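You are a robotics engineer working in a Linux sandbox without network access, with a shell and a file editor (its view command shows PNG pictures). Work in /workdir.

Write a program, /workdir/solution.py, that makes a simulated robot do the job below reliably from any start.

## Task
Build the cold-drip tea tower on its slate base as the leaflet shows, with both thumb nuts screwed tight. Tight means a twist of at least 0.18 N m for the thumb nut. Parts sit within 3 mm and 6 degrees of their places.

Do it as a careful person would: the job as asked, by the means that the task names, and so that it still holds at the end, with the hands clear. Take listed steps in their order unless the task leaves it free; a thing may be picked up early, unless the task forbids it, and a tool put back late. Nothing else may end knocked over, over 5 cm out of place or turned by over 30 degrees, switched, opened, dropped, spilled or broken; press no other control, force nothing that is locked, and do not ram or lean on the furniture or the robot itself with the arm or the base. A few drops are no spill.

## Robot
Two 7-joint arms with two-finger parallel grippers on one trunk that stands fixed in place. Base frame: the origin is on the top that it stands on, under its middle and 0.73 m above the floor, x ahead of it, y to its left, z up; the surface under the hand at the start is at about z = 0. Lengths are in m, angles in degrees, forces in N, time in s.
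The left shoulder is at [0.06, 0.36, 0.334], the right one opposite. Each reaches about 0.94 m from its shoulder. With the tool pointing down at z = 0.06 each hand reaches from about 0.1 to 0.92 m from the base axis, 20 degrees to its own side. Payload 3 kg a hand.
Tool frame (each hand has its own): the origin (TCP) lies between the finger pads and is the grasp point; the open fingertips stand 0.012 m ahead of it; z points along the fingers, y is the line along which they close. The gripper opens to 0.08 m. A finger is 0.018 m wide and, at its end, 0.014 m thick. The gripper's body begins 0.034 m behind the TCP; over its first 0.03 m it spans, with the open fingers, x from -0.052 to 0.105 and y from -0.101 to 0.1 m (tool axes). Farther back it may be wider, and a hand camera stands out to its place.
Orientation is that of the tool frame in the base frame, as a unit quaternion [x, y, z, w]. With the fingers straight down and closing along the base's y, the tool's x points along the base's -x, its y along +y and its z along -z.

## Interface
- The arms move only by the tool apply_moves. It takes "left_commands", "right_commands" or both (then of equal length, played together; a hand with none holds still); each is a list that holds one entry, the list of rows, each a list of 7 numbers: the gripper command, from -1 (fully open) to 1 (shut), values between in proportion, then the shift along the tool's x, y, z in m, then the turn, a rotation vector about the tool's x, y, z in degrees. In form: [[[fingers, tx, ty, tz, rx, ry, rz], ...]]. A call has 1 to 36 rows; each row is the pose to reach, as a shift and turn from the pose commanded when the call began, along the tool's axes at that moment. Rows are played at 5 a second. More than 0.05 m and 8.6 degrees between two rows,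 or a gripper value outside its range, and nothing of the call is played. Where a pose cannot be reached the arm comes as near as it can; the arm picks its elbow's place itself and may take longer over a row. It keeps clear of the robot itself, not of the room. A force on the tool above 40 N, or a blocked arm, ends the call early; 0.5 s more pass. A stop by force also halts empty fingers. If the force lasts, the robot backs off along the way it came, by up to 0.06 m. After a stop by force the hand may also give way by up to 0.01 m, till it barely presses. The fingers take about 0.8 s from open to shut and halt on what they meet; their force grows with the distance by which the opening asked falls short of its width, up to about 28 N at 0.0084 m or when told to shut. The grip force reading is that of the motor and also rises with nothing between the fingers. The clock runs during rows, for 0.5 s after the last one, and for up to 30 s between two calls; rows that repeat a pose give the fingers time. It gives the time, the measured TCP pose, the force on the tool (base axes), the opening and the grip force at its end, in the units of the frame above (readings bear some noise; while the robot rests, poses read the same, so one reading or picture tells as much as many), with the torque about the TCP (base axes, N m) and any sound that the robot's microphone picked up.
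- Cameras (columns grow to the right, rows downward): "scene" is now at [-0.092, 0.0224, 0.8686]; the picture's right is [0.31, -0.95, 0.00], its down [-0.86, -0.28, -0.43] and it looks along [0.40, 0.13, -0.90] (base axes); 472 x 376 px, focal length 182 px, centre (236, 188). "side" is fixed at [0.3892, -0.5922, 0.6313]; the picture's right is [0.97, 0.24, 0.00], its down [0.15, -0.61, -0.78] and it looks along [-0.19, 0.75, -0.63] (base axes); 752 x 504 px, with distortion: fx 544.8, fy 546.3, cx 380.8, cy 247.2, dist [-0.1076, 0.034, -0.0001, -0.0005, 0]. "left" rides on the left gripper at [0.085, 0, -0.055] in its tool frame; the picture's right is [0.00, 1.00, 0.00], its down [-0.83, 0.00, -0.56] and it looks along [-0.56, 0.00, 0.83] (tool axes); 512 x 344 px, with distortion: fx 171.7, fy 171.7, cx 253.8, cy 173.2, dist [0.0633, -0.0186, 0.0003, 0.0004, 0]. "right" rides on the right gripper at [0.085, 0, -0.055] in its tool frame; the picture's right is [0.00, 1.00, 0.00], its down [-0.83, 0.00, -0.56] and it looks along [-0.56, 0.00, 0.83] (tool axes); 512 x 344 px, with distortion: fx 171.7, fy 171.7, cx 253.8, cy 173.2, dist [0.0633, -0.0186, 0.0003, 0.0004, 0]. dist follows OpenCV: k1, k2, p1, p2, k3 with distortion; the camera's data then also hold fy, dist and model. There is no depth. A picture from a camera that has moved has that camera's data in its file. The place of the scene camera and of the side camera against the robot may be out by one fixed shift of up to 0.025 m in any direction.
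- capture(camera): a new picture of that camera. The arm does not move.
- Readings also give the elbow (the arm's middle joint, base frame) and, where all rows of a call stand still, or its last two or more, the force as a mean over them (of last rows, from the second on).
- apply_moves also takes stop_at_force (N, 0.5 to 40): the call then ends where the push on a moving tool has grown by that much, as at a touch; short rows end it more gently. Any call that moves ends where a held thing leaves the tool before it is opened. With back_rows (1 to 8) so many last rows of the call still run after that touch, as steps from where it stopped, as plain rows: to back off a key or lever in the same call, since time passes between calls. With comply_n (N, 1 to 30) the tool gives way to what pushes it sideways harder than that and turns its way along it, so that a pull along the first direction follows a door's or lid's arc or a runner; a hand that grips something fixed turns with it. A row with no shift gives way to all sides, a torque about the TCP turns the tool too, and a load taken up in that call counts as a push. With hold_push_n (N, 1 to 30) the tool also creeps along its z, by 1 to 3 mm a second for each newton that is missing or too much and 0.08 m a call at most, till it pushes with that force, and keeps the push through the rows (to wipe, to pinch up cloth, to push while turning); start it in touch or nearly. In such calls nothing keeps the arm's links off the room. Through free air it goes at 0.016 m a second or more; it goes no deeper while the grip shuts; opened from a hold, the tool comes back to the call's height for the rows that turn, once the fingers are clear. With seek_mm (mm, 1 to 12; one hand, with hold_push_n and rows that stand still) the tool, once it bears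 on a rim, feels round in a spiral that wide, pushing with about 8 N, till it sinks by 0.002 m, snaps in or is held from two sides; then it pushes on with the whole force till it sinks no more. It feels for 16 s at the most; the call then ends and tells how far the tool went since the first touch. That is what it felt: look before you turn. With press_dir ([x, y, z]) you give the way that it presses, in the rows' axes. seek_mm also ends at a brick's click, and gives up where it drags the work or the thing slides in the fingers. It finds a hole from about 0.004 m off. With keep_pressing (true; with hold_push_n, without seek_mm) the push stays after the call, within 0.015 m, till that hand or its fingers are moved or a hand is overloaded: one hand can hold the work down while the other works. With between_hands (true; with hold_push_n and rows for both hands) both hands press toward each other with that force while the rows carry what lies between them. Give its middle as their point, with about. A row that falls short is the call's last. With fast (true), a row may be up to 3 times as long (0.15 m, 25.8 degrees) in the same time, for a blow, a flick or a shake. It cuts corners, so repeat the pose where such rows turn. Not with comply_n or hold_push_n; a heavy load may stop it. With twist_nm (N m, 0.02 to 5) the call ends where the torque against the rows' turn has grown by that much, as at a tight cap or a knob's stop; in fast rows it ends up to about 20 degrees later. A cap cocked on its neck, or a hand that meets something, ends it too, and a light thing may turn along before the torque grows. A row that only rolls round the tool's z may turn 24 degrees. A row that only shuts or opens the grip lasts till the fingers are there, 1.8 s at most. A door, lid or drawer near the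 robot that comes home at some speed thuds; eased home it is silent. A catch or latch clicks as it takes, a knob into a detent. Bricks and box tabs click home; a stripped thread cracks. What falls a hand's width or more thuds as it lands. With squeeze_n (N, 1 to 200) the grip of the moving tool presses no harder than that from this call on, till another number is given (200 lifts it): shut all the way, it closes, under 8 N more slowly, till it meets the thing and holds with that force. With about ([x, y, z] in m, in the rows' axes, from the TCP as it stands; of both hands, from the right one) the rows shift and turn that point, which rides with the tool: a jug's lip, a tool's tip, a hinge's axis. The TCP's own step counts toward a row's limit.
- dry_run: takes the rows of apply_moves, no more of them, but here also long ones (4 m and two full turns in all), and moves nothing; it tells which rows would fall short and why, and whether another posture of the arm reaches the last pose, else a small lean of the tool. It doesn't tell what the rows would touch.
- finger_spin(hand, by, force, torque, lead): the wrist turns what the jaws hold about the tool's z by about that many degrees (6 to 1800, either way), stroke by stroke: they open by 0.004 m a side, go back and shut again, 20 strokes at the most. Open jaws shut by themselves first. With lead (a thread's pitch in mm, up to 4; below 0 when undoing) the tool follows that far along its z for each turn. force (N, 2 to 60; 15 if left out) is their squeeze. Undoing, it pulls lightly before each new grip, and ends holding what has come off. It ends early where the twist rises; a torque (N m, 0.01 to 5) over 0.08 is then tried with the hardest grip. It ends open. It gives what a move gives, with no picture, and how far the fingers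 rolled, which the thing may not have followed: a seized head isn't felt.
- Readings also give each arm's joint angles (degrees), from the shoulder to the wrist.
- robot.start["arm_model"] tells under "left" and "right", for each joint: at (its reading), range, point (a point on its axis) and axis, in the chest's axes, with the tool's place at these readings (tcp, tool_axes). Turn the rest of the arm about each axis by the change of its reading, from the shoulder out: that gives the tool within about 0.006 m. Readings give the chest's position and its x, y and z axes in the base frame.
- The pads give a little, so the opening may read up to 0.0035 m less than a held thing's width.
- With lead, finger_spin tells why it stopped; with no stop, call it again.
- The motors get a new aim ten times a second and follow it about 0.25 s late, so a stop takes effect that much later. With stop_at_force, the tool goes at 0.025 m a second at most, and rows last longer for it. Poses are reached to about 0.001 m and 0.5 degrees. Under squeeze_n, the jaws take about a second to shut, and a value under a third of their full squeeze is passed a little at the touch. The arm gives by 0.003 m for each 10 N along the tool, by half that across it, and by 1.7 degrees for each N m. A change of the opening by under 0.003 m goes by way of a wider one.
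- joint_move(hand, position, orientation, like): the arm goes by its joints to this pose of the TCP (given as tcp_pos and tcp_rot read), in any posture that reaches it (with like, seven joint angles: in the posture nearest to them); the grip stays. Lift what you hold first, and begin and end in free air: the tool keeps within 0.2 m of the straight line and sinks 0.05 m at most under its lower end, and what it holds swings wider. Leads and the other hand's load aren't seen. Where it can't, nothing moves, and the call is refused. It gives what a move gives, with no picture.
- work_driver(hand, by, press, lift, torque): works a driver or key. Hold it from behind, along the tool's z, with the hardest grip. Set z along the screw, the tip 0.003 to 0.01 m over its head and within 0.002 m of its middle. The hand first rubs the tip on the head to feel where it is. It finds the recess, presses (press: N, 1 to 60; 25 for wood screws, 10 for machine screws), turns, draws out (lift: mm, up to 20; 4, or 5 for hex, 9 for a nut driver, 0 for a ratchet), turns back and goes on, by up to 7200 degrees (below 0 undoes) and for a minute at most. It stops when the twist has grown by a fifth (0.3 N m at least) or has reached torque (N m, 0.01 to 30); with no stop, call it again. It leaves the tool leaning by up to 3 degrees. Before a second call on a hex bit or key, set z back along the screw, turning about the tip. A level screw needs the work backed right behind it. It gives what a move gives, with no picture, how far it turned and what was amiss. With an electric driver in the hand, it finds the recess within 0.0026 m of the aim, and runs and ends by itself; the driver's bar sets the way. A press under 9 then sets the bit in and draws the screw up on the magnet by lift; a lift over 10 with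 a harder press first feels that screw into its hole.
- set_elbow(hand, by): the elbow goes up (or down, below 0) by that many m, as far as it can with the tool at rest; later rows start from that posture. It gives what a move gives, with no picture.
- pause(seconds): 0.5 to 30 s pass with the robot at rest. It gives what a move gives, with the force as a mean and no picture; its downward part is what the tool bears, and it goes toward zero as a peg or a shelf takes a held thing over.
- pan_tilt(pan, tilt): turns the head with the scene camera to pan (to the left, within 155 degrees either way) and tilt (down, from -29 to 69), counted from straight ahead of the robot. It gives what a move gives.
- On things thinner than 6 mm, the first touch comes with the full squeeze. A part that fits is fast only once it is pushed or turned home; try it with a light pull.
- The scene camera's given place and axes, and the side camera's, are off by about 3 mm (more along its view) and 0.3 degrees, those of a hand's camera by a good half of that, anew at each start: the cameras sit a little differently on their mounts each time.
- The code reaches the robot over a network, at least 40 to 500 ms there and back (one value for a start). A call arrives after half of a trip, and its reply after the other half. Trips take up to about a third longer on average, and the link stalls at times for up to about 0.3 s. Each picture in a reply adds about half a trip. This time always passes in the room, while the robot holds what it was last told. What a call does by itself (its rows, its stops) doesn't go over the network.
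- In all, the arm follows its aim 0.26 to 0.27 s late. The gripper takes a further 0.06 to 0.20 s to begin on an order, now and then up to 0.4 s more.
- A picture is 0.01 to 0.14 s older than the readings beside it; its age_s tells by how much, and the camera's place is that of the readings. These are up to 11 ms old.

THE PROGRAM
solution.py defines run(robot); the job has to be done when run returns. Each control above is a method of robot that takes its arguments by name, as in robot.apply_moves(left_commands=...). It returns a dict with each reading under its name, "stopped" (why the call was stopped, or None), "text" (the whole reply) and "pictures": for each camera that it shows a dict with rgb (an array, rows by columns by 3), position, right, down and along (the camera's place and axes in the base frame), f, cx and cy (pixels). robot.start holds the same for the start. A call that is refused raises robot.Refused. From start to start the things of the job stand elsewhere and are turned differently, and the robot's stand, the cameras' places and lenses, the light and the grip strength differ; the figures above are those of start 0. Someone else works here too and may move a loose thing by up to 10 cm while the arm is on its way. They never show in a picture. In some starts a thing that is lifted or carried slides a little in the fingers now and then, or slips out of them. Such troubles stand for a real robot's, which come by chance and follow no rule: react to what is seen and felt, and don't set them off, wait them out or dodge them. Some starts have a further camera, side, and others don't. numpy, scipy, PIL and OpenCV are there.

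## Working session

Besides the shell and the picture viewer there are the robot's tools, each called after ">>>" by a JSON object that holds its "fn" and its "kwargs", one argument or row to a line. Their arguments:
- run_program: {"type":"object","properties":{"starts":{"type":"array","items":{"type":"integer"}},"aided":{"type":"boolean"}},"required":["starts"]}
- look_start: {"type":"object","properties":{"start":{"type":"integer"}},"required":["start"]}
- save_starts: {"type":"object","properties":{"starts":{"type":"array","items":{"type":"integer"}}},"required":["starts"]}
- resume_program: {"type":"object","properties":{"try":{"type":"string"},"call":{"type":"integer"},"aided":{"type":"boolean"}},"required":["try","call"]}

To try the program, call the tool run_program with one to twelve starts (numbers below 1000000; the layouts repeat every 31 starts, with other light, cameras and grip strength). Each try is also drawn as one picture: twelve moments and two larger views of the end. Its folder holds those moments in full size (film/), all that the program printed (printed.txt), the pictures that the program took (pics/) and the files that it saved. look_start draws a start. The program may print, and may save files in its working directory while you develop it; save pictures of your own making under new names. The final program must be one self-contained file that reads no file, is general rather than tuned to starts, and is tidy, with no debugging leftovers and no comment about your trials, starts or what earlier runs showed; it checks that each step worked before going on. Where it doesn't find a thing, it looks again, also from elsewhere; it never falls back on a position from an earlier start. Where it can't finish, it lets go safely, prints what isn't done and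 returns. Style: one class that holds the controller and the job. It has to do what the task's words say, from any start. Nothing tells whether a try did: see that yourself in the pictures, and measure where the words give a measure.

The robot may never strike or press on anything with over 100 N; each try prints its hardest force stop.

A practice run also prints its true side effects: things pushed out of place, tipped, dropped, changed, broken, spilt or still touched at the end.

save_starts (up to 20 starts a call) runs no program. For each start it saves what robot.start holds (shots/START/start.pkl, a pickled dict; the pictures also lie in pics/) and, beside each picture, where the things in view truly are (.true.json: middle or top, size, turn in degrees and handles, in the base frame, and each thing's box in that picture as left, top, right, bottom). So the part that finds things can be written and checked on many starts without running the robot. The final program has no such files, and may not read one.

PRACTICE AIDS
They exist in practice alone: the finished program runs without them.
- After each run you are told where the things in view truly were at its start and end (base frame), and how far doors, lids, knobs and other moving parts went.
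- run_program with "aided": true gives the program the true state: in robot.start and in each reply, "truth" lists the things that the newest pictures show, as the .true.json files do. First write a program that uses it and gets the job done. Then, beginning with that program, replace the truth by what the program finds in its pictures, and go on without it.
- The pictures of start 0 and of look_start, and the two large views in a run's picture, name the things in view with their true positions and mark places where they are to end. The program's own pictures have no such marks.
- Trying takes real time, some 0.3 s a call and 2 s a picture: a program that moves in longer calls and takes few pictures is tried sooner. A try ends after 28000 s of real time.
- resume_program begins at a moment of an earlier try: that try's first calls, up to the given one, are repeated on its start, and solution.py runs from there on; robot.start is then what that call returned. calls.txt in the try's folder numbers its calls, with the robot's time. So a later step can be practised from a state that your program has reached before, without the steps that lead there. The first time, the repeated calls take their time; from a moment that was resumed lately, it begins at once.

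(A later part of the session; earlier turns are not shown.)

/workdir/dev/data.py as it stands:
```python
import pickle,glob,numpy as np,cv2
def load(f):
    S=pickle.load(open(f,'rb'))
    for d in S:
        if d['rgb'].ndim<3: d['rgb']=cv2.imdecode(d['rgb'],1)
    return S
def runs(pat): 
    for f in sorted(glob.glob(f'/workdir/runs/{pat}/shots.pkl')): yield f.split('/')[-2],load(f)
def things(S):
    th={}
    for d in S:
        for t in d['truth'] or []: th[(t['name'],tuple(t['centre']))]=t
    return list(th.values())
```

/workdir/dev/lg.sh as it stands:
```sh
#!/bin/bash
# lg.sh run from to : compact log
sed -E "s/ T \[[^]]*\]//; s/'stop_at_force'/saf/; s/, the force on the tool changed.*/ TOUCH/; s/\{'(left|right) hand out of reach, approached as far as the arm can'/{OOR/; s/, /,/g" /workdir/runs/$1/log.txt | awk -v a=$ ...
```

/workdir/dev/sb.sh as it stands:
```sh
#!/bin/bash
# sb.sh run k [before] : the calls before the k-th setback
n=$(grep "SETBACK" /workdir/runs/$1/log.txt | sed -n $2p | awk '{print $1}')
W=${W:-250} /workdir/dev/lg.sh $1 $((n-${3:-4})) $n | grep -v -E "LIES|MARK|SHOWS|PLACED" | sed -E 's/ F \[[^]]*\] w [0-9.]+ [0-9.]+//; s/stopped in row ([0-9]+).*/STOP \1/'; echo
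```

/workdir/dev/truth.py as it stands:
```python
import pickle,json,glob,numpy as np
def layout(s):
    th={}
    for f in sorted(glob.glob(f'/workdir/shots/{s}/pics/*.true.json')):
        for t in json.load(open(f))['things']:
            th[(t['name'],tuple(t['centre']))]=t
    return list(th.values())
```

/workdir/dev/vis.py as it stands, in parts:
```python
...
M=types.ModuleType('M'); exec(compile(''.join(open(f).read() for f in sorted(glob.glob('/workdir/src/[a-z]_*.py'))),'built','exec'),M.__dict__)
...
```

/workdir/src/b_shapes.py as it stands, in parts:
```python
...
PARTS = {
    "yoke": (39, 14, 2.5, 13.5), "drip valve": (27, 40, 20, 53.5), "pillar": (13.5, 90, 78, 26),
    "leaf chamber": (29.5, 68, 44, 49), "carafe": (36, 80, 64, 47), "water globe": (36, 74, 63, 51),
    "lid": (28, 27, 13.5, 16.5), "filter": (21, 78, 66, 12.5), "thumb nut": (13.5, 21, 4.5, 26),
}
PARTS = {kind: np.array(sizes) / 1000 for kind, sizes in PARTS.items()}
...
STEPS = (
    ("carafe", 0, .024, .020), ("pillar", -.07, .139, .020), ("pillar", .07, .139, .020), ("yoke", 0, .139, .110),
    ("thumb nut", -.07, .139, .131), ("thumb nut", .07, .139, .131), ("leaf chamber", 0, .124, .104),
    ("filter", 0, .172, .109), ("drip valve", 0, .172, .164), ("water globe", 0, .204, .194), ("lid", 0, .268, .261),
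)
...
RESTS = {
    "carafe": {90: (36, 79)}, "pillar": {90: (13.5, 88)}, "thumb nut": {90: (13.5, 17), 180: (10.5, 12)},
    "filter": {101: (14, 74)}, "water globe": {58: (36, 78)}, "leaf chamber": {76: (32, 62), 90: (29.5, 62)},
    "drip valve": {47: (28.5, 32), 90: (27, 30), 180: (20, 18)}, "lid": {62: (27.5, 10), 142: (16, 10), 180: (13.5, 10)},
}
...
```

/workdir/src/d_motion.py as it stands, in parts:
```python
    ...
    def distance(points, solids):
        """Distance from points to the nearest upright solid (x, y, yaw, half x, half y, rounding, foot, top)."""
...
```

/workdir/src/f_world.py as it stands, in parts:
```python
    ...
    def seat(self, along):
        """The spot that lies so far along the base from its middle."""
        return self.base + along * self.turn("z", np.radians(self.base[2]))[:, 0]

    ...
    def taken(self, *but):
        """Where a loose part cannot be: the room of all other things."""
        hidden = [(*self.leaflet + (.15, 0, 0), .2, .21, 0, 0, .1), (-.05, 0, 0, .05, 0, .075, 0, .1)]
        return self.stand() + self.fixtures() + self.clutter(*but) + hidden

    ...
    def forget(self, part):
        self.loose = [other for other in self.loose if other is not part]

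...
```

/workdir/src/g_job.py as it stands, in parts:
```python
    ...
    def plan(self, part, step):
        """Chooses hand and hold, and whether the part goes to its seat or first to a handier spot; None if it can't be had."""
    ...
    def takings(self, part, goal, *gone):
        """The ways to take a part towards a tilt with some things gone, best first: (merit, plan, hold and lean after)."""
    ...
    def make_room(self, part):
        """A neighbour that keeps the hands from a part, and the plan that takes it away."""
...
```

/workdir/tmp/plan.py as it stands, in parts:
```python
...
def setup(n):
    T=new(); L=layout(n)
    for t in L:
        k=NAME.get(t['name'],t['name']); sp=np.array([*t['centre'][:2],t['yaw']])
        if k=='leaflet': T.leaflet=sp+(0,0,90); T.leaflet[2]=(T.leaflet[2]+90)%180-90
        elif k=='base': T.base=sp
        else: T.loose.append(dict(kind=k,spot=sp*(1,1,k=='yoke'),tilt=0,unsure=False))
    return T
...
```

>>> {"fn": "run_program", "kwargs": {
  "starts": [1,2,5,9,12,14],
  "aided": true
}}

```text
start 1: the program ran to its end; ended at 2274 s after 907 calls; force stops 0; side effects: none; picture: runs/035_start1/film.png
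truly, at the start (base frame, m): slate base middle [0.296, 0.108, 0.07], turned 90.0 degrees; carafe middle [0.121, 0.073, 0.04], turned 7.0 degrees; pillar middle [0.328, -0.049, 0.045], turned 52.0 degrees; pillar middle [0.239, -0.243, 0.045], turned 56.0 degrees; yoke middle [0.229, 0.446, 0.007], turned -100.0 degrees; leaf chamber middle [0.413, 0.025, 0.034], turned -135.0 degrees; filter middle [0.095, 0.207, 0.039], turned 161.0 degrees; drip valve middle [0.235, -0.16, 0.02], turned -64.0 degrees; water globe middle [0.35, -0.156, 0.037], turned -148.0 degrees; globe lid middle [0.498, -0.177, 0.014], turned 94.0 degrees; thumb nut middle [0.194, 0.12, 0.011], turned 116.0 degrees; thumb nut middle [0.122, -0.18, 0.011], turned 64.0 degrees; leaflet middle [0.587, 0.11, 0.133], turned -91.0 degrees
truly, at the end (base frame, m): slate base middle [0.296, 0.108, 0.07], turned 90.0 degrees; carafe middle [0.58, -0.301, 0.04], turned 97.0 degrees; pillar middle [0.328, -0.049, 0.045], turned 52.0 degrees; pillar middle [0.239, -0.243, 0.045], turned 56.0 degrees; yoke middle [0.229, 0.446, 0.007], turned -100.0 degrees; leaf chamber middle [0.176, 0.308, 0.029], turned 144.0 degrees; filter middle [0.44, -0.301, 0.039], turned -149.0 degrees; drip valve middle [0.129, 0.252, 0.027], turned -10.0 degrees; water globe middle [0.35, -0.156, 0.037], turned -148.0 degrees; globe lid middle [0.257, 0.236, 0.016], turned 41.0 degrees; thumb nut middle [0.194, 0.12, 0.011], turned 116.0 degrees; thumb nut middle [0.122, -0.18, 0.011], turned 64.0 degrees
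built 0 cpu 137

start 2: the program ran to its end; ended at 1672 s after 637 calls; force stops 0; side effects: dt chamber was dropped, not set down; dt valve was dropped, not set down; picture: runs/035_start2/film.png
truly, at the start (base frame, m): slate base middle [0.415, 0.029, 0.07], turned -95.0 degrees; carafe middle [0.197, 0.429, 0.04], turned 31.0 degrees; pillar middle [0.289, 0.376, 0.045], turned -99.0 degrees; pillar middle [0.256, 0.164, 0.045], turned -118.0 degrees; yoke middle [0.467, 0.272, 0.007], turned -87.0 degrees; leaf chamber middle [0.369, 0.349, 0.034], turned 106.0 degrees; filter middle [0.239, -0.186, 0.039], turned -93.0 degrees; drip valve middle [0.581, -0.24, 0.02], turned 98.0 degrees; water globe middle [0.269, -0.038, 0.037], turned -64.0 degrees; globe lid middle [0.254, -0.293, 0.014], turned 156.0 degrees; thumb nut middle [0.11, 0.199, 0.011], turned 121.0 degrees; thumb nut middle [0.284, 0.105, 0.011], turned 59.0 degrees; leaflet middle [0.627, 0.123, 0.133], turned -90.0 degrees
truly, at the end (base frame, m): slate base middle [0.415, 0.029, 0.07], turned -95.0 degrees; carafe middle [0.197, 0.429, 0.04], turned 31.0 degrees; pillar middle [0.289, 0.376, 0.045], turned -99.0 degrees; pillar middle [0.256, 0.164, 0.045], turned -118.0 degrees; yoke middle [0.467, 0.272, 0.007], turned -87.0 degrees; leaf chamber middle [0.629, -0.31, 0.034], turned 73.0 degrees; filter middle [0.239, -0.186, 0.039], turned -93.0 degrees; drip valve middle [0.445, -0.107, 0.027], turned -38.0 degrees; water globe middle [0.269, -0.038, 0.037], turned -64.0 degrees; globe lid middle [0.425, -0.354, 0.014], turned 118.0 degrees; thumb nut middle [0.11, 0.199, 0.011], turned 121.0 degrees; thumb nut middle [0.284, 0.105, 0.011], turned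 59.0 degrees
built 0 cpu 154

start 5: the program ran to its end; ended at 1544 s after 580 calls; force stops 0; side effects: none; picture: runs/035_start5/film.png
truly, at the start (base frame, m): slate base middle [0.325, 0.18, 0.07], turned -90.0 degrees; carafe middle [0.178, 0.58, 0.04], turned -117.0 degrees; pillar middle [0.269, 0.421, 0.045], turned 95.0 degrees; pillar middle [0.321, 0.01, 0.045], turned 76.0 degrees; yoke middle [0.479, 0.167, 0.007], turned -88.0 degrees; leaf chamber middle [0.455, 0.339, 0.034], turned 23.0 degrees; filter middle [0.313, -0.113, 0.039], turned -13.0 degrees; drip valve middle [0.138, 0.0, 0.02], turned -66.0 degrees; water globe middle [0.21, 0.099, 0.037], turned 86.0 degrees; globe lid middle [0.394, -0.09, 0.014], turned 36.0 degrees; thumb nut middle [0.329, 0.433, 0.011], turned -140.0 degrees; thumb nut middle [0.472, -0.026, 0.011], turned -72.0 degrees; leaflet middle [0.641, 0.144, 0.133], turned -90.0 degrees
truly, at the end (base frame, m): slate base middle [0.325, 0.18, 0.07], turned -90.0 degrees; carafe middle [0.178, 0.58, 0.04], turned -117.0 degrees; pillar middle [0.269, 0.421, 0.045], turned 95.0 degrees; pillar middle [0.321, 0.01, 0.045], turned 76.0 degrees; yoke middle [0.479, 0.167, 0.007], turned -88.0 degrees; leaf chamber middle [0.228, -0.386, 0.029], turned 131.0 degrees; filter middle [0.313, -0.113, 0.039], turned -13.0 degrees; drip valve middle [0.528, -0.25, 0.02], turned 174.0 degrees; water globe middle [0.21, 0.099, 0.037], turned 86.0 degrees; globe lid middle [0.463, 0.495, 0.014], turned -32.0 degrees; thumb nut middle [0.329, 0.433, 0.011], turned -140.0 degrees; thumb nut middle [0.472, -0.026, 0.011], turned -72.0 degrees; leaflet middle [0.641, 0.144, 0.133], turned -90.0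 degrees
built 0 cpu 102

start 9: the program ran to its end; ended at 1219 s after 485 calls; force stops 0; side effects: none; picture: runs/035_start9/film.png
truly, at the start (base frame, m): slate base middle [0.254, 0.014, 0.07], turned -110.0 degrees; carafe middle [0.264, 0.285, 0.04], turned 86.0 degrees; pillar middle [0.384, 0.121, 0.045], turned 123.0 degrees; pillar middle [0.156, -0.22, 0.045], turned -177.0 degrees; yoke middle [0.478, 0.166, 0.007], turned -90.0 degrees; leaf chamber middle [0.141, 0.191, 0.034], turned -75.0 degrees; filter middle [0.458, -0.11, 0.039], turned -139.0 degrees; drip valve middle [0.361, -0.204, 0.02], turned -38.0 degrees; water globe middle [0.456, 0.015, 0.037], turned -24.0 degrees; globe lid middle [0.314, -0.35, 0.014], turned 60.0 degrees; thumb nut middle [0.238, 0.164, 0.011], turned -21.0 degrees; thumb nut middle [0.24, -0.139, 0.011], turned -175.0 degrees; leaflet middle [0.636, -0.022, 0.133], turned -92.0 degrees
truly, at the end (base frame, m): slate base middle [0.254, 0.014, 0.07], turned -110.0 degrees; carafe middle [0.459, -0.32, 0.04], turned -25.0 degrees; pillar middle [0.384, 0.121, 0.045], turned 123.0 degrees; pillar middle [0.156, -0.22, 0.045], turned -177.0 degrees; yoke middle [0.478, 0.166, 0.007], turned -90.0 degrees; leaf chamber middle [0.279, 0.278, 0.034], turned 70.0 degrees; filter middle [0.458, -0.11, 0.039], turned -139.0 degrees; drip valve middle [0.279, 0.426, 0.02], turned -25.0 degrees; water globe middle [0.456, 0.015, 0.037], turned -24.0 degrees; globe lid middle [0.518, 0.399, 0.014], turned 115.0 degrees; thumb nut middle [0.238, 0.164, 0.011], turned -21.0 degrees; thumb nut middle [0.24, -0.139, 0.011], turned -175.0 degrees; leaflet middle [0.636, -0.022, 0.133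], turned -92.0 degrees
built 0 cpu 93

start 12: the program ran to its end; ended at 1366 s after 545 calls; force stops 0; side effects: none; picture: runs/035_start12/film.png
truly, at the start (base frame, m): slate base middle [0.383, -0.011, 0.07], turned -178.0 degrees; carafe middle [0.122, 0.162, 0.04], turned 110.0 degrees; pillar middle [0.323, -0.166, 0.045], turned 10.0 degrees; pillar middle [0.115, -0.231, 0.045], turned -81.0 degrees; yoke middle [0.493, 0.224, 0.007], turned -92.0 degrees; leaf chamber middle [0.373, 0.295, 0.034], turned 85.0 degrees; filter middle [0.449, -0.327, 0.039], turned -83.0 degrees; drip valve middle [0.232, -0.23, 0.02], turned -25.0 degrees; water globe middle [0.41, -0.151, 0.037], turned -173.0 degrees; globe lid middle [0.341, -0.305, 0.014], turned -175.0 degrees; thumb nut middle [0.371, 0.189, 0.011], turned 160.0 degrees; thumb nut middle [0.491, -0.144, 0.011], turned -104.0 degrees; leaflet middle [0.651, 0.015, 0.133], turned -90.0 degrees
truly, at the end (base frame, m): slate base middle [0.383, -0.011, 0.07], turned -178.0 degrees; carafe middle [0.122, 0.162, 0.04], turned 110.0 degrees; pillar middle [0.323, -0.166, 0.045], turned 10.0 degrees; pillar middle [0.115, -0.231, 0.045], turned -81.0 degrees; yoke middle [0.493, 0.224, 0.007], turned -92.0 degrees; leaf chamber middle [0.202, 0.454, 0.029], turned -110.0 degrees; filter middle [0.449, -0.327, 0.039], turned -83.0 degrees; drip valve middle [0.185, 0.362, 0.02], turned 109.0 degrees; water globe middle [0.41, -0.151, 0.037], turned -173.0 degrees; globe lid middle [0.268, 0.478, 0.016], turned -61.0 degrees; thumb nut middle [0.371, 0.189, 0.011], turned 160.0 degrees; thumb nut middle [0.491, -0.144, 0.011], turned -104.0 degrees
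built 0 cpu 72

start 14: the program ran to its end; ended at 1686 s after 673 calls; force stops 0; side effects: none; picture: runs/035_start14/film.png
truly, at the start (base frame, m): slate base middle [0.25, 0.099, 0.07], turned 160.0 degrees; carafe middle [0.179, 0.469, 0.04], turned -25.0 degrees; pillar middle [0.283, 0.245, 0.045], turned -87.0 degrees; pillar middle [0.137, -0.099, 0.045], turned -52.0 degrees; yoke middle [0.449, 0.264, 0.007], turned -82.0 degrees; leaf chamber middle [0.337, 0.317, 0.034], turned 64.0 degrees; filter middle [0.257, -0.184, 0.039], turned -111.0 degrees; drip valve middle [0.586, -0.163, 0.02], turned -33.0 degrees; water globe middle [0.414, -0.068, 0.037], turned -103.0 degrees; globe lid middle [0.432, -0.166, 0.014], turned -28.0 degrees; thumb nut middle [0.339, 0.227, 0.011], turned 44.0 degrees; thumb nut middle [0.359, -0.272, 0.011], turned -18.0 degrees; leaflet middle [0.643, 0.107, 0.133], turned -91.0 degrees
truly, at the end (base frame, m): slate base middle [0.25, 0.099, 0.07], turned 160.0 degrees; carafe middle [0.179, 0.47, 0.04], turned -25.0 degrees; pillar middle [0.283, 0.245, 0.045], turned -87.0 degrees; pillar middle [0.137, -0.099, 0.045], turned -52.0 degrees; yoke middle [0.449, 0.264, 0.007], turned -82.0 degrees; leaf chamber middle [0.203, 0.388, 0.03], turned -70.0 degrees; filter middle [0.257, -0.184, 0.039], turned -111.0 degrees; drip valve middle [0.134, 0.035, 0.027], turned -130.0 degrees; water globe middle [0.414, -0.068, 0.037], turned -103.0 degrees; globe lid middle [0.467, 0.551, 0.014], turned -53.0 degrees; thumb nut middle [0.339, 0.227, 0.011], turned 44.0 degrees; thumb nut middle [0.359, -0.272, 0.011], turned -18.0 degrees
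built 0 cpu 83
```

```bash
cd /workdir; for r in runs/035*; do echo == $r; grep -E "SETBACK|PLAN|EXAMINED|LANDED|SKIP|EXC" $r/log.txt | cut -c1-170; done
```

```text
== runs/035_start1
  71  165.8 LANDED drip valve [0.129, 0.252, 0.027] 90
 112  255.6 EXAMINED drip valve 90 [   0.1291    0.2531 -100.4177] err [0.1, 1.1] z [-0.011, 0.064] tilt 90
 112  255.6 PLAN right lean -15 yaws 120.0 None relay [array([ 0.44, -0.3 ,  0.  ]), 0, -15, np.float64(170.0)] at [92.2, 206.6] 0
 130  298.8 PLAN right lean -25 yaws 180.0 None relay [array([  0.56,  -0.4 , 225.  ]), 90, np.int64(-25), np.float64(180.0)] at [129.1, 253.1] 90
 138  324.4 SETBACK the right hand did not get through
 166  399.7 PLAN right lean 15 yaws 40.0 None relay [array([ 0.58, -0.3 ,  0.  ]), 0, 15, np.float64(130.0)] at [120.6, 72.4] 0
 185  439.7 PLAN left lean 55 yaws 0.0 None relay [array([0.42, 0.46, 0.  ]), 0, np.int64(-35), np.float64(280.0)] at [129.1, 253.1] 90
 201  497.5 SETBACK the left hand did not get through
 225  553.8 SETBACK the drip valve is out of reach
 253  625.0 PLAN left lean 55 yaws 0.0 None relay [array([0.42, 0.46, 0.  ]), 0, np.int64(-35), np.float64(280.0)] at [129.1, 253.1] 90
 269  683.8 SETBACK the left hand did not get through
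 293  739.8 PLAN right lean -25 yaws 180.0 None relay [array([  0.14,   0.02, 315.  ]), 90, np.int64(-25), np.float64(180.0)] at [129.1, 253.1] 90
 305  771.0 SETBACK the right hand did not get through
 359  912.6 LANDED leaf chamber [0.312, 0.235, 0.034] 0
 380  954.8 LANDED leaf chamber [0.176, 0.308, 0.029] 90
 414 1055.9 EXAMINED leaf chamber 90 [ 0.1847  0.321  53.5967] err [8.7, 13.0] z [-0.012, 0.07] tilt 90
 414 1055.9 SETBACK the leaf chamber is out of reach
 442 1130.2 SETBACK the leaf chamber is out of reach
 470 1202.5 SETBACK the leaf chamber is out of reach
 498 1273.7 SETBACK the leaf chamber is out of reach
 526 1346.4 SETBACK the leaf chamber is out of reach
 554 1417.2 SETBACK the leaf chamber is out of reach
 582 1488.0 SETBACK the leaf chamber is out of reach
 639 1632.7 LANDED globe lid [0.322, 0.254, 0.014] 0
 660 1674.0 LANDED globe lid [0.257, 0.236, 0.016] 142
 709 1787.6 EXAMINED lid 142 [  0.2566   0.2361 -55.4179] err [-0.4, 0.1] z [-0.015, 0.047] tilt 142
 709 1787.6 SETBACK the lid is out of reach
 733 1842.5 SETBACK the lid is out of reach
 761 1913.9 SETBACK the lid is out of reach
 789 1985.9 SETBACK the lid is out of reach
 817 2058.1 SETBACK the lid is out of reach
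 845 2129.7 SETBACK the lid is out of reach
 873 2202.6 SETBACK the lid is out of reach
== runs/035_start12
  70  168.2 LANDED drip valve [0.192, 0.369, 0.02] 0
  70  168.2 SKIP drip valve no room
  94  218.0 SKIP drip valve no room
 122  287.9 SKIP drip valve no room
 176  418.3 LANDED leaf chamber [0.204, 0.459, 0.03] 90
 213  526.6 EXAMINED leaf chamber 90 [  0.2054   0.4588 160.4433] err [1.4, -0.2] z [0.0, 0.06] tilt 90
 213  526.6 SETBACK the leaf chamber is out of reach
 237  578.0 SETBACK the leaf chamber is out of reach
 264  645.9 SETBACK the leaf chamber is out of reach
 292  717.1 SETBACK the leaf chamber is out of reach
 320  788.0 SETBACK the leaf chamber is out of reach
 348  857.6 SETBACK the leaf chamber is out of reach
 375  925.5 SETBACK the leaf chamber is out of reach
 419 1049.7 SKIP lid the lid slipped out of the fingers
 455 1136.4 SKIP lid the lid is not where it was
 488 1223.5 SKIP lid the lid is not where it was
 521 1311.5 SKIP lid the lid is not where it was
== runs/035_start14
  69  162.9 LANDED drip valve [0.134, 0.035, 0.027] 90
 117  282.8 EXAMINED drip valve 90 [  0.1338   0.0348 138.388 ] err [-0.2, -0.2] z [-0.007, 0.061] tilt 90
 117  282.8 SETBACK the drip valve is out of reach
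 141  338.4 SETBACK the drip valve is out of reach
 169  409.5 SETBACK the drip valve is out of reach
 197  482.2 SETBACK the drip valve is out of reach
 224  552.1 SETBACK the drip valve is out of reach
 251  623.3 SETBACK the drip valve is out of reach
 279  695.2 SETBACK the drip valve is out of reach
 333  830.0 LANDED leaf chamber [0.199, 0.399, 0.03] 90
 371  941.3 EXAMINED leaf chamber 90 [   0.1986    0.3994 -158.427 ] err [-0.4, 0.4] z [-0.012, 0.071] tilt 90
 371  941.3 SETBACK the leaf chamber is out of reach
 395  994.1 SETBACK the leaf chamber is out of reach
 422 1065.6 SETBACK the leaf chamber is out of reach
 450 1137.2 SETBACK the leaf chamber is out of reach
 478 1209.9 SETBACK the leaf chamber is out of reach
 505 1279.4 SETBACK the leaf chamber is out of reach
 532 1348.5 SETBACK the leaf chamber is out of reach
 586 1491.2 LANDED globe lid [0.258, 0.406, 0.016] 142
 623 1578.4 EXAMINED lid 142 [   0.2587    0.4052 -158.6291] err [0.7, -0.8] z [-0.016, 0.049] tilt 142
 623 1578.4 PLAN left lean 45 yaws 180.0 None relay [array([  0.4 ,   0.52, 135.  ]), 142, np.int64(45), np.float64(180.0)] at [258.7, 405.2] 142
 648 1625.4 EXAMINED lid 142 [  0.4018   0.5212 144.0139] err [0.8, -0.8] z [-0.013, 0.045] tilt 142
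 648 1625.4 PLAN left lean -25 yaws 180.0 None relay [array([  0.48,   0.52, 270.  ]), 62, np.int64(55), np.float64(180.0)] at [401.8, 521.2] 142
 673 1686.2 EXAMINED lid 0 [ 0.4672  0.5504 -4.1662] err [0.2, -0.6] z [0.0, 0.027] tilt 0
== runs/035_start2
  74  188.0 LANDED drip valve [0.554, -0.284, 0.02] 0
  97  237.1 LANDED drip valve [0.604, -0.269, 0.02] 0
 122  283.4 LANDED drip valve [0.574, -0.269, 0.027] 90
 157  365.2 EXAMINED drip valve 90 [ 0.574  -0.2688 -0.1164] err [0.0, 0.2] z [-0.01, 0.065] tilt 90
 157  365.2 PLAN right lean 0 yaws 0.0 None relay [array([  0.56,  -0.26, 270.  ]), 90, np.int64(0), np.float64(0.0)] at [574.0, -268.8] 90
 166  382.9 SETBACK the drip valve slipped out of the fingers
 203  470.8 EXAMINED drip valve 90 [ 0.4453 -0.1079 52.0237] err [0.3, -0.9] z [-0.005, 0.058] tilt 90
 203  470.8 SETBACK the drip valve is out of reach
 231  545.4 SETBACK the drip valve is out of reach
 259  620.0 SETBACK the drip valve is out of reach
 287  694.2 SETBACK the drip valve is out of reach
 315  769.2 SETBACK the drip valve is out of reach
 343  845.4 SETBACK the drip valve is out of reach
 400  999.2 LANDED leaf chamber [0.629, -0.31, 0.034] 180
 433 1115.9 SETBACK the leaf chamber is not where it seemed to be
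 464 1225.6 SETBACK the leaf chamber is not where it seemed to be
 499 1339.3 EXAMINED leaf chamber 0 [ 0.6298 -0.311  -5.1833] err [0.8, -1.0] z [0.0, 0.068] tilt 180
 525 1418.2 LANDED globe lid [0.288, -0.317, 0.014] 0
 546 1466.1 LANDED globe lid [0.249, -0.357, 0.016] 142
 581 1546.1 EXAMINED lid 142 [  0.2498  -0.3571 135.5362] err [0.8, -0.1] z [-0.016, 0.049] tilt 142
 581 1546.1 PLAN right lean 45 yaws 180.0 None relay [array([ 0.44, -0.38, 45.  ]), 142, np.int64(45), np.float64(180.0)] at [249.8, -357.1] 142
 606 1597.4 EXAMINED lid 142 [ 0.4394 -0.3786 35.9404] err [0.4, -0.6] z [-0.013, 0.046] tilt 142
 606 1597.4 PLAN right lean -25 yaws 180.0 None relay [array([  0.44,  -0.38, 315.  ]), 62, np.int64(55), np.float64(180.0)] at [439.4, -378.6] 142
 634 1671.7 EXAMINED lid 0 [ 0.4258 -0.3544 -0.0866] err [0.8, -0.4] z [0.0, 0.027] tilt 0
== runs/035_start5
  81  203.6 LANDED drip valve [0.555, -0.253, 0.02] 0
 109  258.9 LANDED drip valve [0.527, -0.25, 0.02] 0
 120  275.2 SKIP drip valve the drip valve slipped out of the fingers
 177  448.9 SKIP drip valve the left hand did not get through
 233  600.8 LANDED leaf chamber [0.228, -0.383, 0.03] 90
 266  701.2 EXAMINED leaf chamber 90 [   0.2276   -0.3841 -139.5258] err [-0.4, -1.1] z [-0.004, 0.063] tilt 90
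 266  701.2 SETBACK the leaf chamber is out of reach
 292  770.5 SETBACK the leaf chamber is out of reach
 319  843.8 SETBACK the leaf chamber is out of reach
 347  920.7 SETBACK the leaf chamber is out of reach
 375  995.8 SETBACK the leaf chamber is out of reach
 403 1071.0 SETBACK the leaf chamber is out of reach
 431 1146.1 SETBACK the leaf chamber is out of reach
 485 1289.6 LANDED globe lid [0.266, -0.342, 0.016] 142
 523 1404.0 EXAMINED lid 142 [   0.2664   -0.3428 -141.5362] err [0.4, -0.8] z [-0.019, 0.051] tilt 142
 523 1404.0 PLAN left lean 25 yaws 180.0 None relay [array([ 0.48,  0.54, 90.  ]), 142, np.int64(25), np.float64(180.0)] at [266.4, -342.8] 142
 550 1476.2 EXAMINED lid 142 [  0.484    0.5397 104.3183] err [1.0, -1.3] z [-0.017, 0.05] tilt 142
 550 1476.2 PLAN left lean -25 yaws 180.0 None relay [array([  0.46,   0.48, 270.  ]), 62, np.int64(55), np.float64(180.0)] at [484.0, 539.7] 142
 577 1543.8 EXAMINED lid 0 [ 0.4639  0.4944 -0.606 ] err [0.9, -0.6] z [0.0, 0.027] tilt 0
== runs/035_start9
  64  171.0 SKIP drip valve the drip valve slipped out of the fingers
 103  266.0 SKIP drip valve the drip valve slipped out of the fingers
 127  318.1 SKIP drip valve no room
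 154  388.8 SKIP drip valve no room
 203  510.7 LANDED leaf chamber [0.41, 0.462, 0.034] 0
 229  573.4 LANDED leaf chamber [0.385, 0.243, 0.03] 90
 268  690.7 EXAMINED leaf chamber 90 [   0.3845    0.2434 -139.746 ] err [-0.5, 0.4] z [-0.001, 0.06] tilt 90
 268  690.7 PLAN right lean 0 yaws 120.0 None relay [array([ 0.46, -0.32,  0.  ]), 0, 0, np.float64(10.0)] at [264.3, 283.6] 0
 289  756.3 PLAN right lean 0 yaws 180.0 None relay [array([ 0.34,  0.26, 45.  ]), 90, np.int64(0), np.float64(180.0)] at [384.5, 243.4] 90
 316  816.6 EXAMINED leaf chamber 90 [ 0.3403  0.2566 46.2454] err [-0.7, -0.4] z [-0.004, 0.063] tilt 90
 316  816.6 PLAN right lean -15 yaws 180.0 None relay [array([0.28, 0.28, 0.  ]), 0, np.int64(70), np.float64(350.0)] at [340.3, 256.6] 90
 342  884.8 EXAMINED leaf chamber 0 [ 0.2814  0.2793 -1.57  ] err [-0.6, -0.7] z [0.0, 0.068] tilt 0
 370  969.5 LANDED globe lid [0.332, 0.314, 0.014] 0
 391 1011.8 LANDED globe lid [0.353, 0.323, 0.014] 180
 430 1103.1 EXAMINED lid 180 [  0.3535   0.322  -16.1707] err [0.5, -1.0] z [0.0, 0.027] tilt 180
 430 1103.1 PLAN left lean 25 yaws 20.0 None relay [array([0.48, 0.44, 0.  ]), 142, np.int64(-13), np.float64(0.0)] at [353.5, 322.0] 180
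 455 1152.6 EXAMINED lid 142 [ 0.48    0.4365 11.5687] err [-0.0, -0.5] z [-0.017, 0.05] tilt 142
 455 1152.6 PLAN left lean -25 yaws 180.0 None relay [array([  0.5 ,   0.38, 225.  ]), 62, np.int64(55), np.float64(180.0)] at [480.0, 436.5] 142
 482 1219.3 EXAMINED lid 0 [0.5185 0.3976 0.0178] err [0.5, -1.4] z [0.0, 0.027] tilt 0
```

```bash
cd /workdir && cat tmp/plan.py | head -30; cat > tmp/fall5.py <<'E'
import sys; sys.path[:0]=['dev','tmp']
from vis import *
from plan import setup
def case(rng,kinds):
    n=int(rng.integers(31)); T=setup(n); k=int(rng.choice([i for i,s in enumerate(M.STEPS) if s[0] in kinds]))
    for step in M.STEPS[:k+1]:
        ps=[p for p in T.loose if p['kind']==step[0]]
        if not ps: return None
        part=min(ps,key=lambda p:np.linalg.norm(p['spot'][:2]-T.seat(step[1])[:2]))
        if step is not M.STEPS[k]: T.forget(part); T.built.append(step)
    kind=part['kind']; tilts=[t for t in M.RESTS[kind] if t!=62]; tilt=int(rng.choice(tilts))
    for _ in range(50):
        p=part['spot']+rng.uniform(0,1)**2*(T.seat(step[1])-part['spot'])+rng.normal(0,.05,3)
        if T.distance(np.array([*p[:2],.01]),T.taken(part))>M.PARTS[kind][:2].max()*.6+.005 and 0<p[0]<.7 and abs(p[1])<.58: break
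    else: return None
    part.update(spot=np.array([*p[:2],rng.uniform(0,360)]),tilt=tilt)
    return n,T,part,step
def solve(T,part,step):
    out=''
    for _ in range(7):
        try:
            p=T.plan(part,step); it=part
            if p is None: it,p=T.make_room(part); out+='room'
        except RuntimeError as e: return False,out
        out+=f"{p['hand'][0]}{p['lean']}"
        if not p['relay']: return True,out
        r=p['relay']; it.update(spot=r['spot'],tilt=0 if r['tilt']==62 else r['tilt']); out+=f">{r['tilt']} "
    return False,out
if __name__=='__main__':
    rng=np.random.default_rng(int(sys.argv[1])); ok=0; N=int(sys.argv[2]); i=0
    while i<N:
        c=case(rng,sys.argv[3:])
        if not c: continue
        i+=1; n,T,part,step=c; d=f"{i} {n} {part['kind']} {part['tilt']} {part['spot']}"; t0=time.time()
        best=T.takings(part,part['tilt'])[0][0]; good,out=solve(T,part,step); ok+=good
        if not good or len(out)>24: print(d,'OK' if good else 'FAIL',out,'take %.2f'%best,'%.0fs'%(time.time()-t0),flush=True)
    print(sys.argv[3:],ok,'of',N)
E
export OMP_NUM_THREADS=1; timeout 500 python3 tmp/fall5.py 1 30 "drip valve" > tmp/p1.txt & timeout 500 python3 tmp/fall5.py 2 30 "leaf chamber"; wait; cat tmp/p1.txt
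```

```text
import sys; sys.path.insert(0,'dev')
from vis import *
from truth import layout
def setup(n):
    T=new(); L=layout(n)
    for t in L:
        k=NAME.get(t['name'],t['name']); sp=np.array([*t['centre'][:2],t['yaw']])
        if k=='leaflet': T.leaflet=sp+(0,0,90); T.leaflet[2]=(T.leaflet[2]+90)%180-90
        elif k=='base': T.base=sp
        else: T.loose.append(dict(kind=k,spot=sp*(1,1,k=='yoke'),tilt=0,unsure=False))
    return T
if __name__=='__main__':
  for n in map(int,sys.argv[1:]):
    T=setup(n); out=[]; t0=time.time()
    for step in M.STEPS:
        ps=[p for p in T.loose if p['kind']==step[0]]
        if not ps: out.append(step[0]+':ABSENT'); T.built.append(step); continue
        part=min(ps,key=lambda p:np.linalg.norm(p['spot'][:2]-T.seat(step[1])[:2])); s=step[0].split()[-1][:4]+':'
        for _ in range(4):
            p=T.plan(part,step)
            if p is None: s+='FAIL'+str(part['spot']); break
            m=T.stance(p['hand'],step[0],p['hold'],p['lean'],part['spot'],(0,.1),T.surroundings(p['hand'],part))[0]
            s+=f"{p['hand'][0]}{p['lean'] or ''}"+(f"({m:.1f})" if m<1 else '')
            if p['relay'] is None:
                m=T.stance(p['hand'],step[0],p['hold'],p['lean'],T.seat(step[1]),(step[3],T.approach(step)),T.around_seat(p['hand'],part,step))[0]
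                s+=(f"[{m:.1f}]" if m<1 else ''); break
            s+='>'; part['spot']=p['relay']['spot']
        out.append(s); T.loose=[o for o in T.loose if o is not part]; T.built.append(step)
    print(n,' '.join(out),f'{time.time()-t0:.0f}s',flush=True)
6 18 leaf chamber 90 [  0.17   0.51 157.75] FAIL  take -1.23 2s
9 24 leaf chamber 90 [ 0.06  0.19 35.79] FAIL  take -2.31 1s
11 1 leaf chamber 76 [ 0.42  0.08 75.26] FAIL  take -0.45 2s
14 15 leaf chamber 76 [  0.26   0.37 104.14] FAIL  take -0.25 2s
21 20 leaf chamber 90 [  0.19   0.29 251.85] FAIL  take -0.27 1s
25 10 leaf chamber 76 [  0.01   0.14 356.03] FAIL  take -0.00 2s
['leaf chamber'] 24 of 30
7 10 drip valve 180 [  0.37   0.06 295.07] FAIL l15>180 l0>180 l0>180 l0>180 l0>180 l0>180 l0>180  take 1.05 85s
8 2 drip valve 180 [  0.53  -0.19 169.89] FAIL r0>180 r0>180 r0>180 r0>180 r0>180 r0>180 r0>180  take 1.05 79s
11 10 drip valve 180 [  0.42   0.07 330.87] FAIL r0>180 r0>180 r0>180 r0>180 r0>180 r0>180 r0>180  take 1.03 72s
14 27 drip valve 180 [ 0.42  0.12 70.67] FAIL r15>180 l0>180 l0>180 l0>180 l0>180 l0>180 l0>180  take 1.03 69s
15 23 drip valve 180 [  0.47  -0.14 274.73] FAIL r15>180 r0>180 r0>180 r0>180 r0>180 r0>180 r0>180  take 1.03 67s
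17 6 drip valve 90 [  0.31  -0.17 132.37] FAIL  take -1.47 1s
```

```bash
cd /workdir && W=230 dev/sb.sh 035_start1 1 9; W=230 dev/sb.sh 035_start1 2 16; W=230 dev/sb.sh 035_start2 1 6; grep -n "did not get through" runs/035_start5/log.txt; W=230 dev/lg.sh 035_start5 165 177
```

```text
 129  296.7     r 1r  p [441.3,-300.7,81.0] [170.1,-14.9] q [8,10,0,149,8,36,-169]  
 130  298.8     r 7r  p [439.9,-301.2,179.2] [170.1,-14.8] q [7,-6,0,148,6,52,-167]  
 130  298.8 PLAN right lean -25 yaws 180.0 None relay [array([  0.56, -0.4 ,225.  ]),90,np.int64(-25),np.float64(180.0)] at [129.1,253.1] 90
 130  298.8 LEG [0.1273 0.2432 0.127 ] 79.5823 -25 None not there
 131  302.8     r joint_move  p [439.9,-301.2,178.9] [170.1,-14.9] q [7,-6,0,148,6,52,-167]  
 131  302.8 LEG [0.1273 0.2432 0.127 ] 79.5823 -25 None not there
 132  305.4     r joint_move  p [439.8,-301.2,178.9] [170.1,-14.9] q [7,-6,0,148,6,52,-167]  
 133  308.2     r 11r  p [474.7,-296.2,422.9] [170.2,-0.1] q [6,-25,2,131,1,74,-162]  
 133  308.2 LEG [ 0.4751 -0.2958  0.424 ] 170.0526 0.0 9 None
 134  309.1     r joint_move  p [474.7,-296.2,423.9] [170.2,0.0] q [8,-25,1,131,0,74,-162]  
 135  315.4     r 30r  p [136.2,238.8,132.8] [80.3,-24.8] q [85,22,-3,132,-5,1,7]  {OOR: "row 28 (row 28: the arm would meet the robot's body; short by 0.01 m and 1.0 degrees)"}
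 135  315.4 LEG [0.1273 0.2432 0.127 ] 79.5823 -25 28 not there
 136  319.5     r 17r  p [299.6,-12.4,419.5] [51.2,0.3] q [67,-25,-10,131,-4,74,8]  
 136  319.5 LEG [ 0.3009 -0.016   0.424 ] 50.9517 0 15 None
 137  320.8     r joint_move  p [300.7,-15.9,424.1] [50.9,0.1] q [54,-25,1,131,1,74,4]  
 138  324.4     r 17r  p [136.3,237.7,135.4] [78.6,-24.2] q [75,22,4,131,-26,3,26]  {OOR: "row 15 (row 15: the arm would meet the robot's body; short by 0.015 m and 1.0 degrees)"}
 138  324.4 LEG [0.1273 0.2432 0.127 ] 79.5823 -25 15 not there
 138  324.4 SETBACK the right hand did not get through

 185  439.7     r 7r  p [578.7,-298.0,179.5] [130.1,15.0] q [14,7,-5,137,-24,30,-101]  
 185  439.7 PLAN left lean 55 yaws 0.0 None relay [array([0.42,0.46,0.  ]),0,np.int64(-35),np.float64(280.0)] at [129.1,253.1] 90
 186  448.5     r 36r  p [161.8,-679.5,309.6] [-37.9,4.2] q [-45,-38,-24,154,-18,67,-19]  
 187  453.5     r 22r  p [-64.0,-895.8,359.2] [-102.7,-0.1] q [-61,-1,-42,115,0,65,0]  
 187  453.5 LEG [-0.06 -0.9   0.36] -102.5288 0.0 56 None
 188  455.4     r joint_move  p [-59.9,-900.2,359.7] [-102.7,0.1] q [-61,0,-41,114,0,66,0]  
 189  463.3     l 36r  p [294.9,290.1,187.1] [-46.5,40.5] q [11,-14,16,157,-10,75,-16]  
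 190  466.7     l 17r  p [140.3,239.7,130.8] [-96.2,53.9] q [38,-11,41,169,-10,71,-13]  {OOR: "row 14 (row 14: the arm would meet the robot's body; short by 0.004 m and 1.0 degrees)"}
 190  466.7 LEG [0.1273 0.2432 0.127 ] -100.4177 55 51 not there
 191  468.6     l joint_move  p [140.4,239.9,130.7] [-96.2,53.7] q [71,-8,6,169,-16,72,-8]  
 192  469.5     l 4r  p [140.4,239.9,130.8] [-96.1,53.6] q [71,-8,6,169,-16,72,-8]  {OOR: "row 1 (row 1: the arm would meet the robot's body; short by 0.008 m and 2.0 degrees)"}
 192  469.5 LEG [0.1273 0.2432 0.127 ] -100.4177 55 2 not there
 193  470.3     l joint_move  p [140.3,239.9,130.8] [-96.1,53.6] q [71,-8,6,169,-16,72,-8]  
 194  477.2     l 31r  p [301.3,705.0,421.2] [55.0,-0.1] q [0,-37,-44,130,-25,80,22]  
 194  477.2 LEG [0.3009 0.704  0.424 ] 55.0 0.0 29 None
 195  479.6     l joint_move  p [301.0,703.7,423.7] [55.0,0.1] q [-53,-25,-2,131,-1,74,1]  
 196  486.0     l 32r  p [143.3,241.9,138.8] [-95.0,53.2] q [19,-22,64,170,1,71,-24]  {OOR: "row 29 (row 29: the arm would meet the robot's body; short by 0.004 m and 1.0 degrees)"}
 196  486.0 LEG [0.1273 0.2432 0.127 ] -100.4177 55 30 not there
 197  488.5     l joint_move  p [143.5,241.5,138.8] [-95.1,53.2] q [69,-11,7,170,-16,73,-9]  
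 198  492.1     l 15r  p [300.3,18.1,424.7] [-95.3,35.0] q [61,-7,3,112,-17,105,-31]  
 198  492.1 LEG [0.3009 0.016  0.424 ] -95.3869 35 13 None
 199  493.0     l joint_move  p [300.9,16.0,424.6] [-95.3,35.0] q [61,-6,3,111,-17,105,-31]  
 200  496.5     l 16r  p [133.3,235.3,138.1] [-100.2,54.4] q [68,-10,12,169,-15,74,-9]  {OOR: "row 14 (row 14: the arm would meet the robot's body; short by 0.014 m and 1.0 degrees)"}
 200  496.5 LEG [0.1273 0.2432 0.127 ] -100.4177 55 14 not there
 201  497.5     l joint_move  p [133.4,235.3,138.2] [-100.2,54.4] q [73,-10,7,169,-16,74,-8]  
 201  497.5 SETBACK the left hand did not get through

 160  372.4 SEEN drip valve 0.012 0.9375 0.8696
 160  372.4 FIND drip valve True moved [0.1,-0.2] err [0.1,0.0] z [-0.01,0.065] tilt 90
 161  374.6     r 5r  p [584.6,-269.0,56.1] [0.1,-0.1] q [11,26,-1,130,1,24,9]  
 162  377.4     r 10r {saf: 3} p [584.5,-269.0,27.8] [0.1,-0.0] q [11,30,-1,129,2,21,9]  
 163  378.3     r 1r  p [584.6,-269.0,28.1] [0.1,-0.0] q [11,30,-1,129,2,21,9]  
 164  380.0     r 1r {'squeeze_n': 200} p [584.6,-269.0,27.9] [0.1,-0.0] q [11,30,-1,129,2,21,9]  
 166  382.9     r 7r  p [584.4,-270.2,126.6] [-0.0,0.0] q [11,16,-2,131,1,32,9] STOP 7
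 166  382.9 SETBACK the drip valve slipped out of the fingers

335: 177  448.9 SKIP drip valve the left hand did not get through
 165  403.4     l 11r  p [460.3,-268.8,401.3] [-169.7,87.9] F [0.9,-0.3,0.1] w 0.0533 40.8 q [69,32,4,86,-93,84,-62]  {OOR: 'row 1 (row 1: the arm would meet the other arm; short by 0.017 m and 0.0 degrees)'}
 165  403.4 LEG [ 0.46 -0.27  0.22] 190.0 88.0 81 not there
 166  404.9     l joint_move  p [460.4,-268.9,401.4] [-169.8,87.8] F [0.6,0.2,-1.0] w 0.0533 40.9 q [80,33,-10,85,-87,79,-62]  
 167  406.9     l 11r  p [460.5,-268.8,401.4] [-169.7,87.9] F [-0.4,-0.7,-0.3] w 0.0533 41.3 q [80,33,-10,85,-87,79,-62]  {OOR: 'row 1 (row 1: the arm would meet the other arm; short by 0.018 m and 0.0 degrees)'}
 167  406.9 LEG [ 0.46 -0.27  0.22] 190.0 88.0 9 not there
 168  407.9     l joint_move  p [460.5,-268.8,401.4] [-169.8,87.9] F [-0.2,-0.9,-0.2] w 0.0533 41.3 q [80,33,-10,85,-87,79,-62]  
 169  415.6     l 34r  p [315.6,27.7,424.3] [-49.5,0.0] F [-0.2,0.5,-0.2] w 0.0533 40.9 q [62,-26,-8,131,-4,74,6]  
 169  415.6 LEG [0.3166 0.0275 0.424 ] -49.3528 0.0 32 None
 170  416.9     l joint_move  p [316.8,27.2,424.3] [-49.2,0.0] F [-0.4,-0.6,-0.4] w 0.0533 41.2 q [51,-25,1,131,1,74,3]  
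 171  426.9     l 36r  p [358.5,-109.0,459.3] [-169.9,87.9] F [-0.1,0.2,-0.9] w 0.0533 40.5 q [62,-2,17,125,-88,88,-58]  
 172  430.3     l 23r  p [461.7,-271.2,398.8] [-170.0,87.9] F [-0.2,-0.2,-0.5] w 0.0533 40.8 q [65,33,10,85,-96,86,-62]  {OOR: 'row 13 (row 13: the arm would meet the other arm; short by 0.013 m and 0.0 degrees)'}
 172  430.3 LEG [ 0.46 -0.27  0.22] 190.0 88.0 57 not there
 173  431.9     l joint_move  p [461.6,-271.4,398.7] [-170.1,87.6] F [0.1,0.2,-0.6] w 0.0533 40.8 q [80,33,-11,85,-87,79,-62]  
 174  436.8     l 20r  p [301.6,14.4,423.9] [-167.1,35.0] F [0.6,0.9,-0.3] w 0.0533 41.0 q [81,-30,-10,138,-42,72,-82]  
 174  436.8 LEG [0.3009 0.016  0.424 ] -167.4123 35.0 18 None
 175  438.3     l joint_move  p [300.4,15.9,423.5] [-167.1,35.0] F [-0.9,0.0,-1.0] w 0.0533 40.8 q [62,-30,5,140,-35,67,-87]  
 176  447.1     l 36r  p [459.7,-269.7,403.0] [-169.9,87.9] F [-0.1,0.7,0.5] w 0.0533 41.4 q [58,34,20,86,-100,90,-63]  {OOR: 'row 34 (row 34: the arm would meet the other arm; short by 0.018 m and 0.0 degrees)'}
 176  447.1 LEG [ 0.46 -0.27  0.22] 190.0 88.0 42 not there
 177  448.9     l joint_move  p [460.2,-269.6,402.8] [-169.7,88.0] F [0.7,0.3,-1.8] w 0.0533 41.1 q [80,33,-10,85,-87,79,-62]  
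 177  448.9 SKIP drip valve the left hand did not get through
 177  448.9 MARK recover
```

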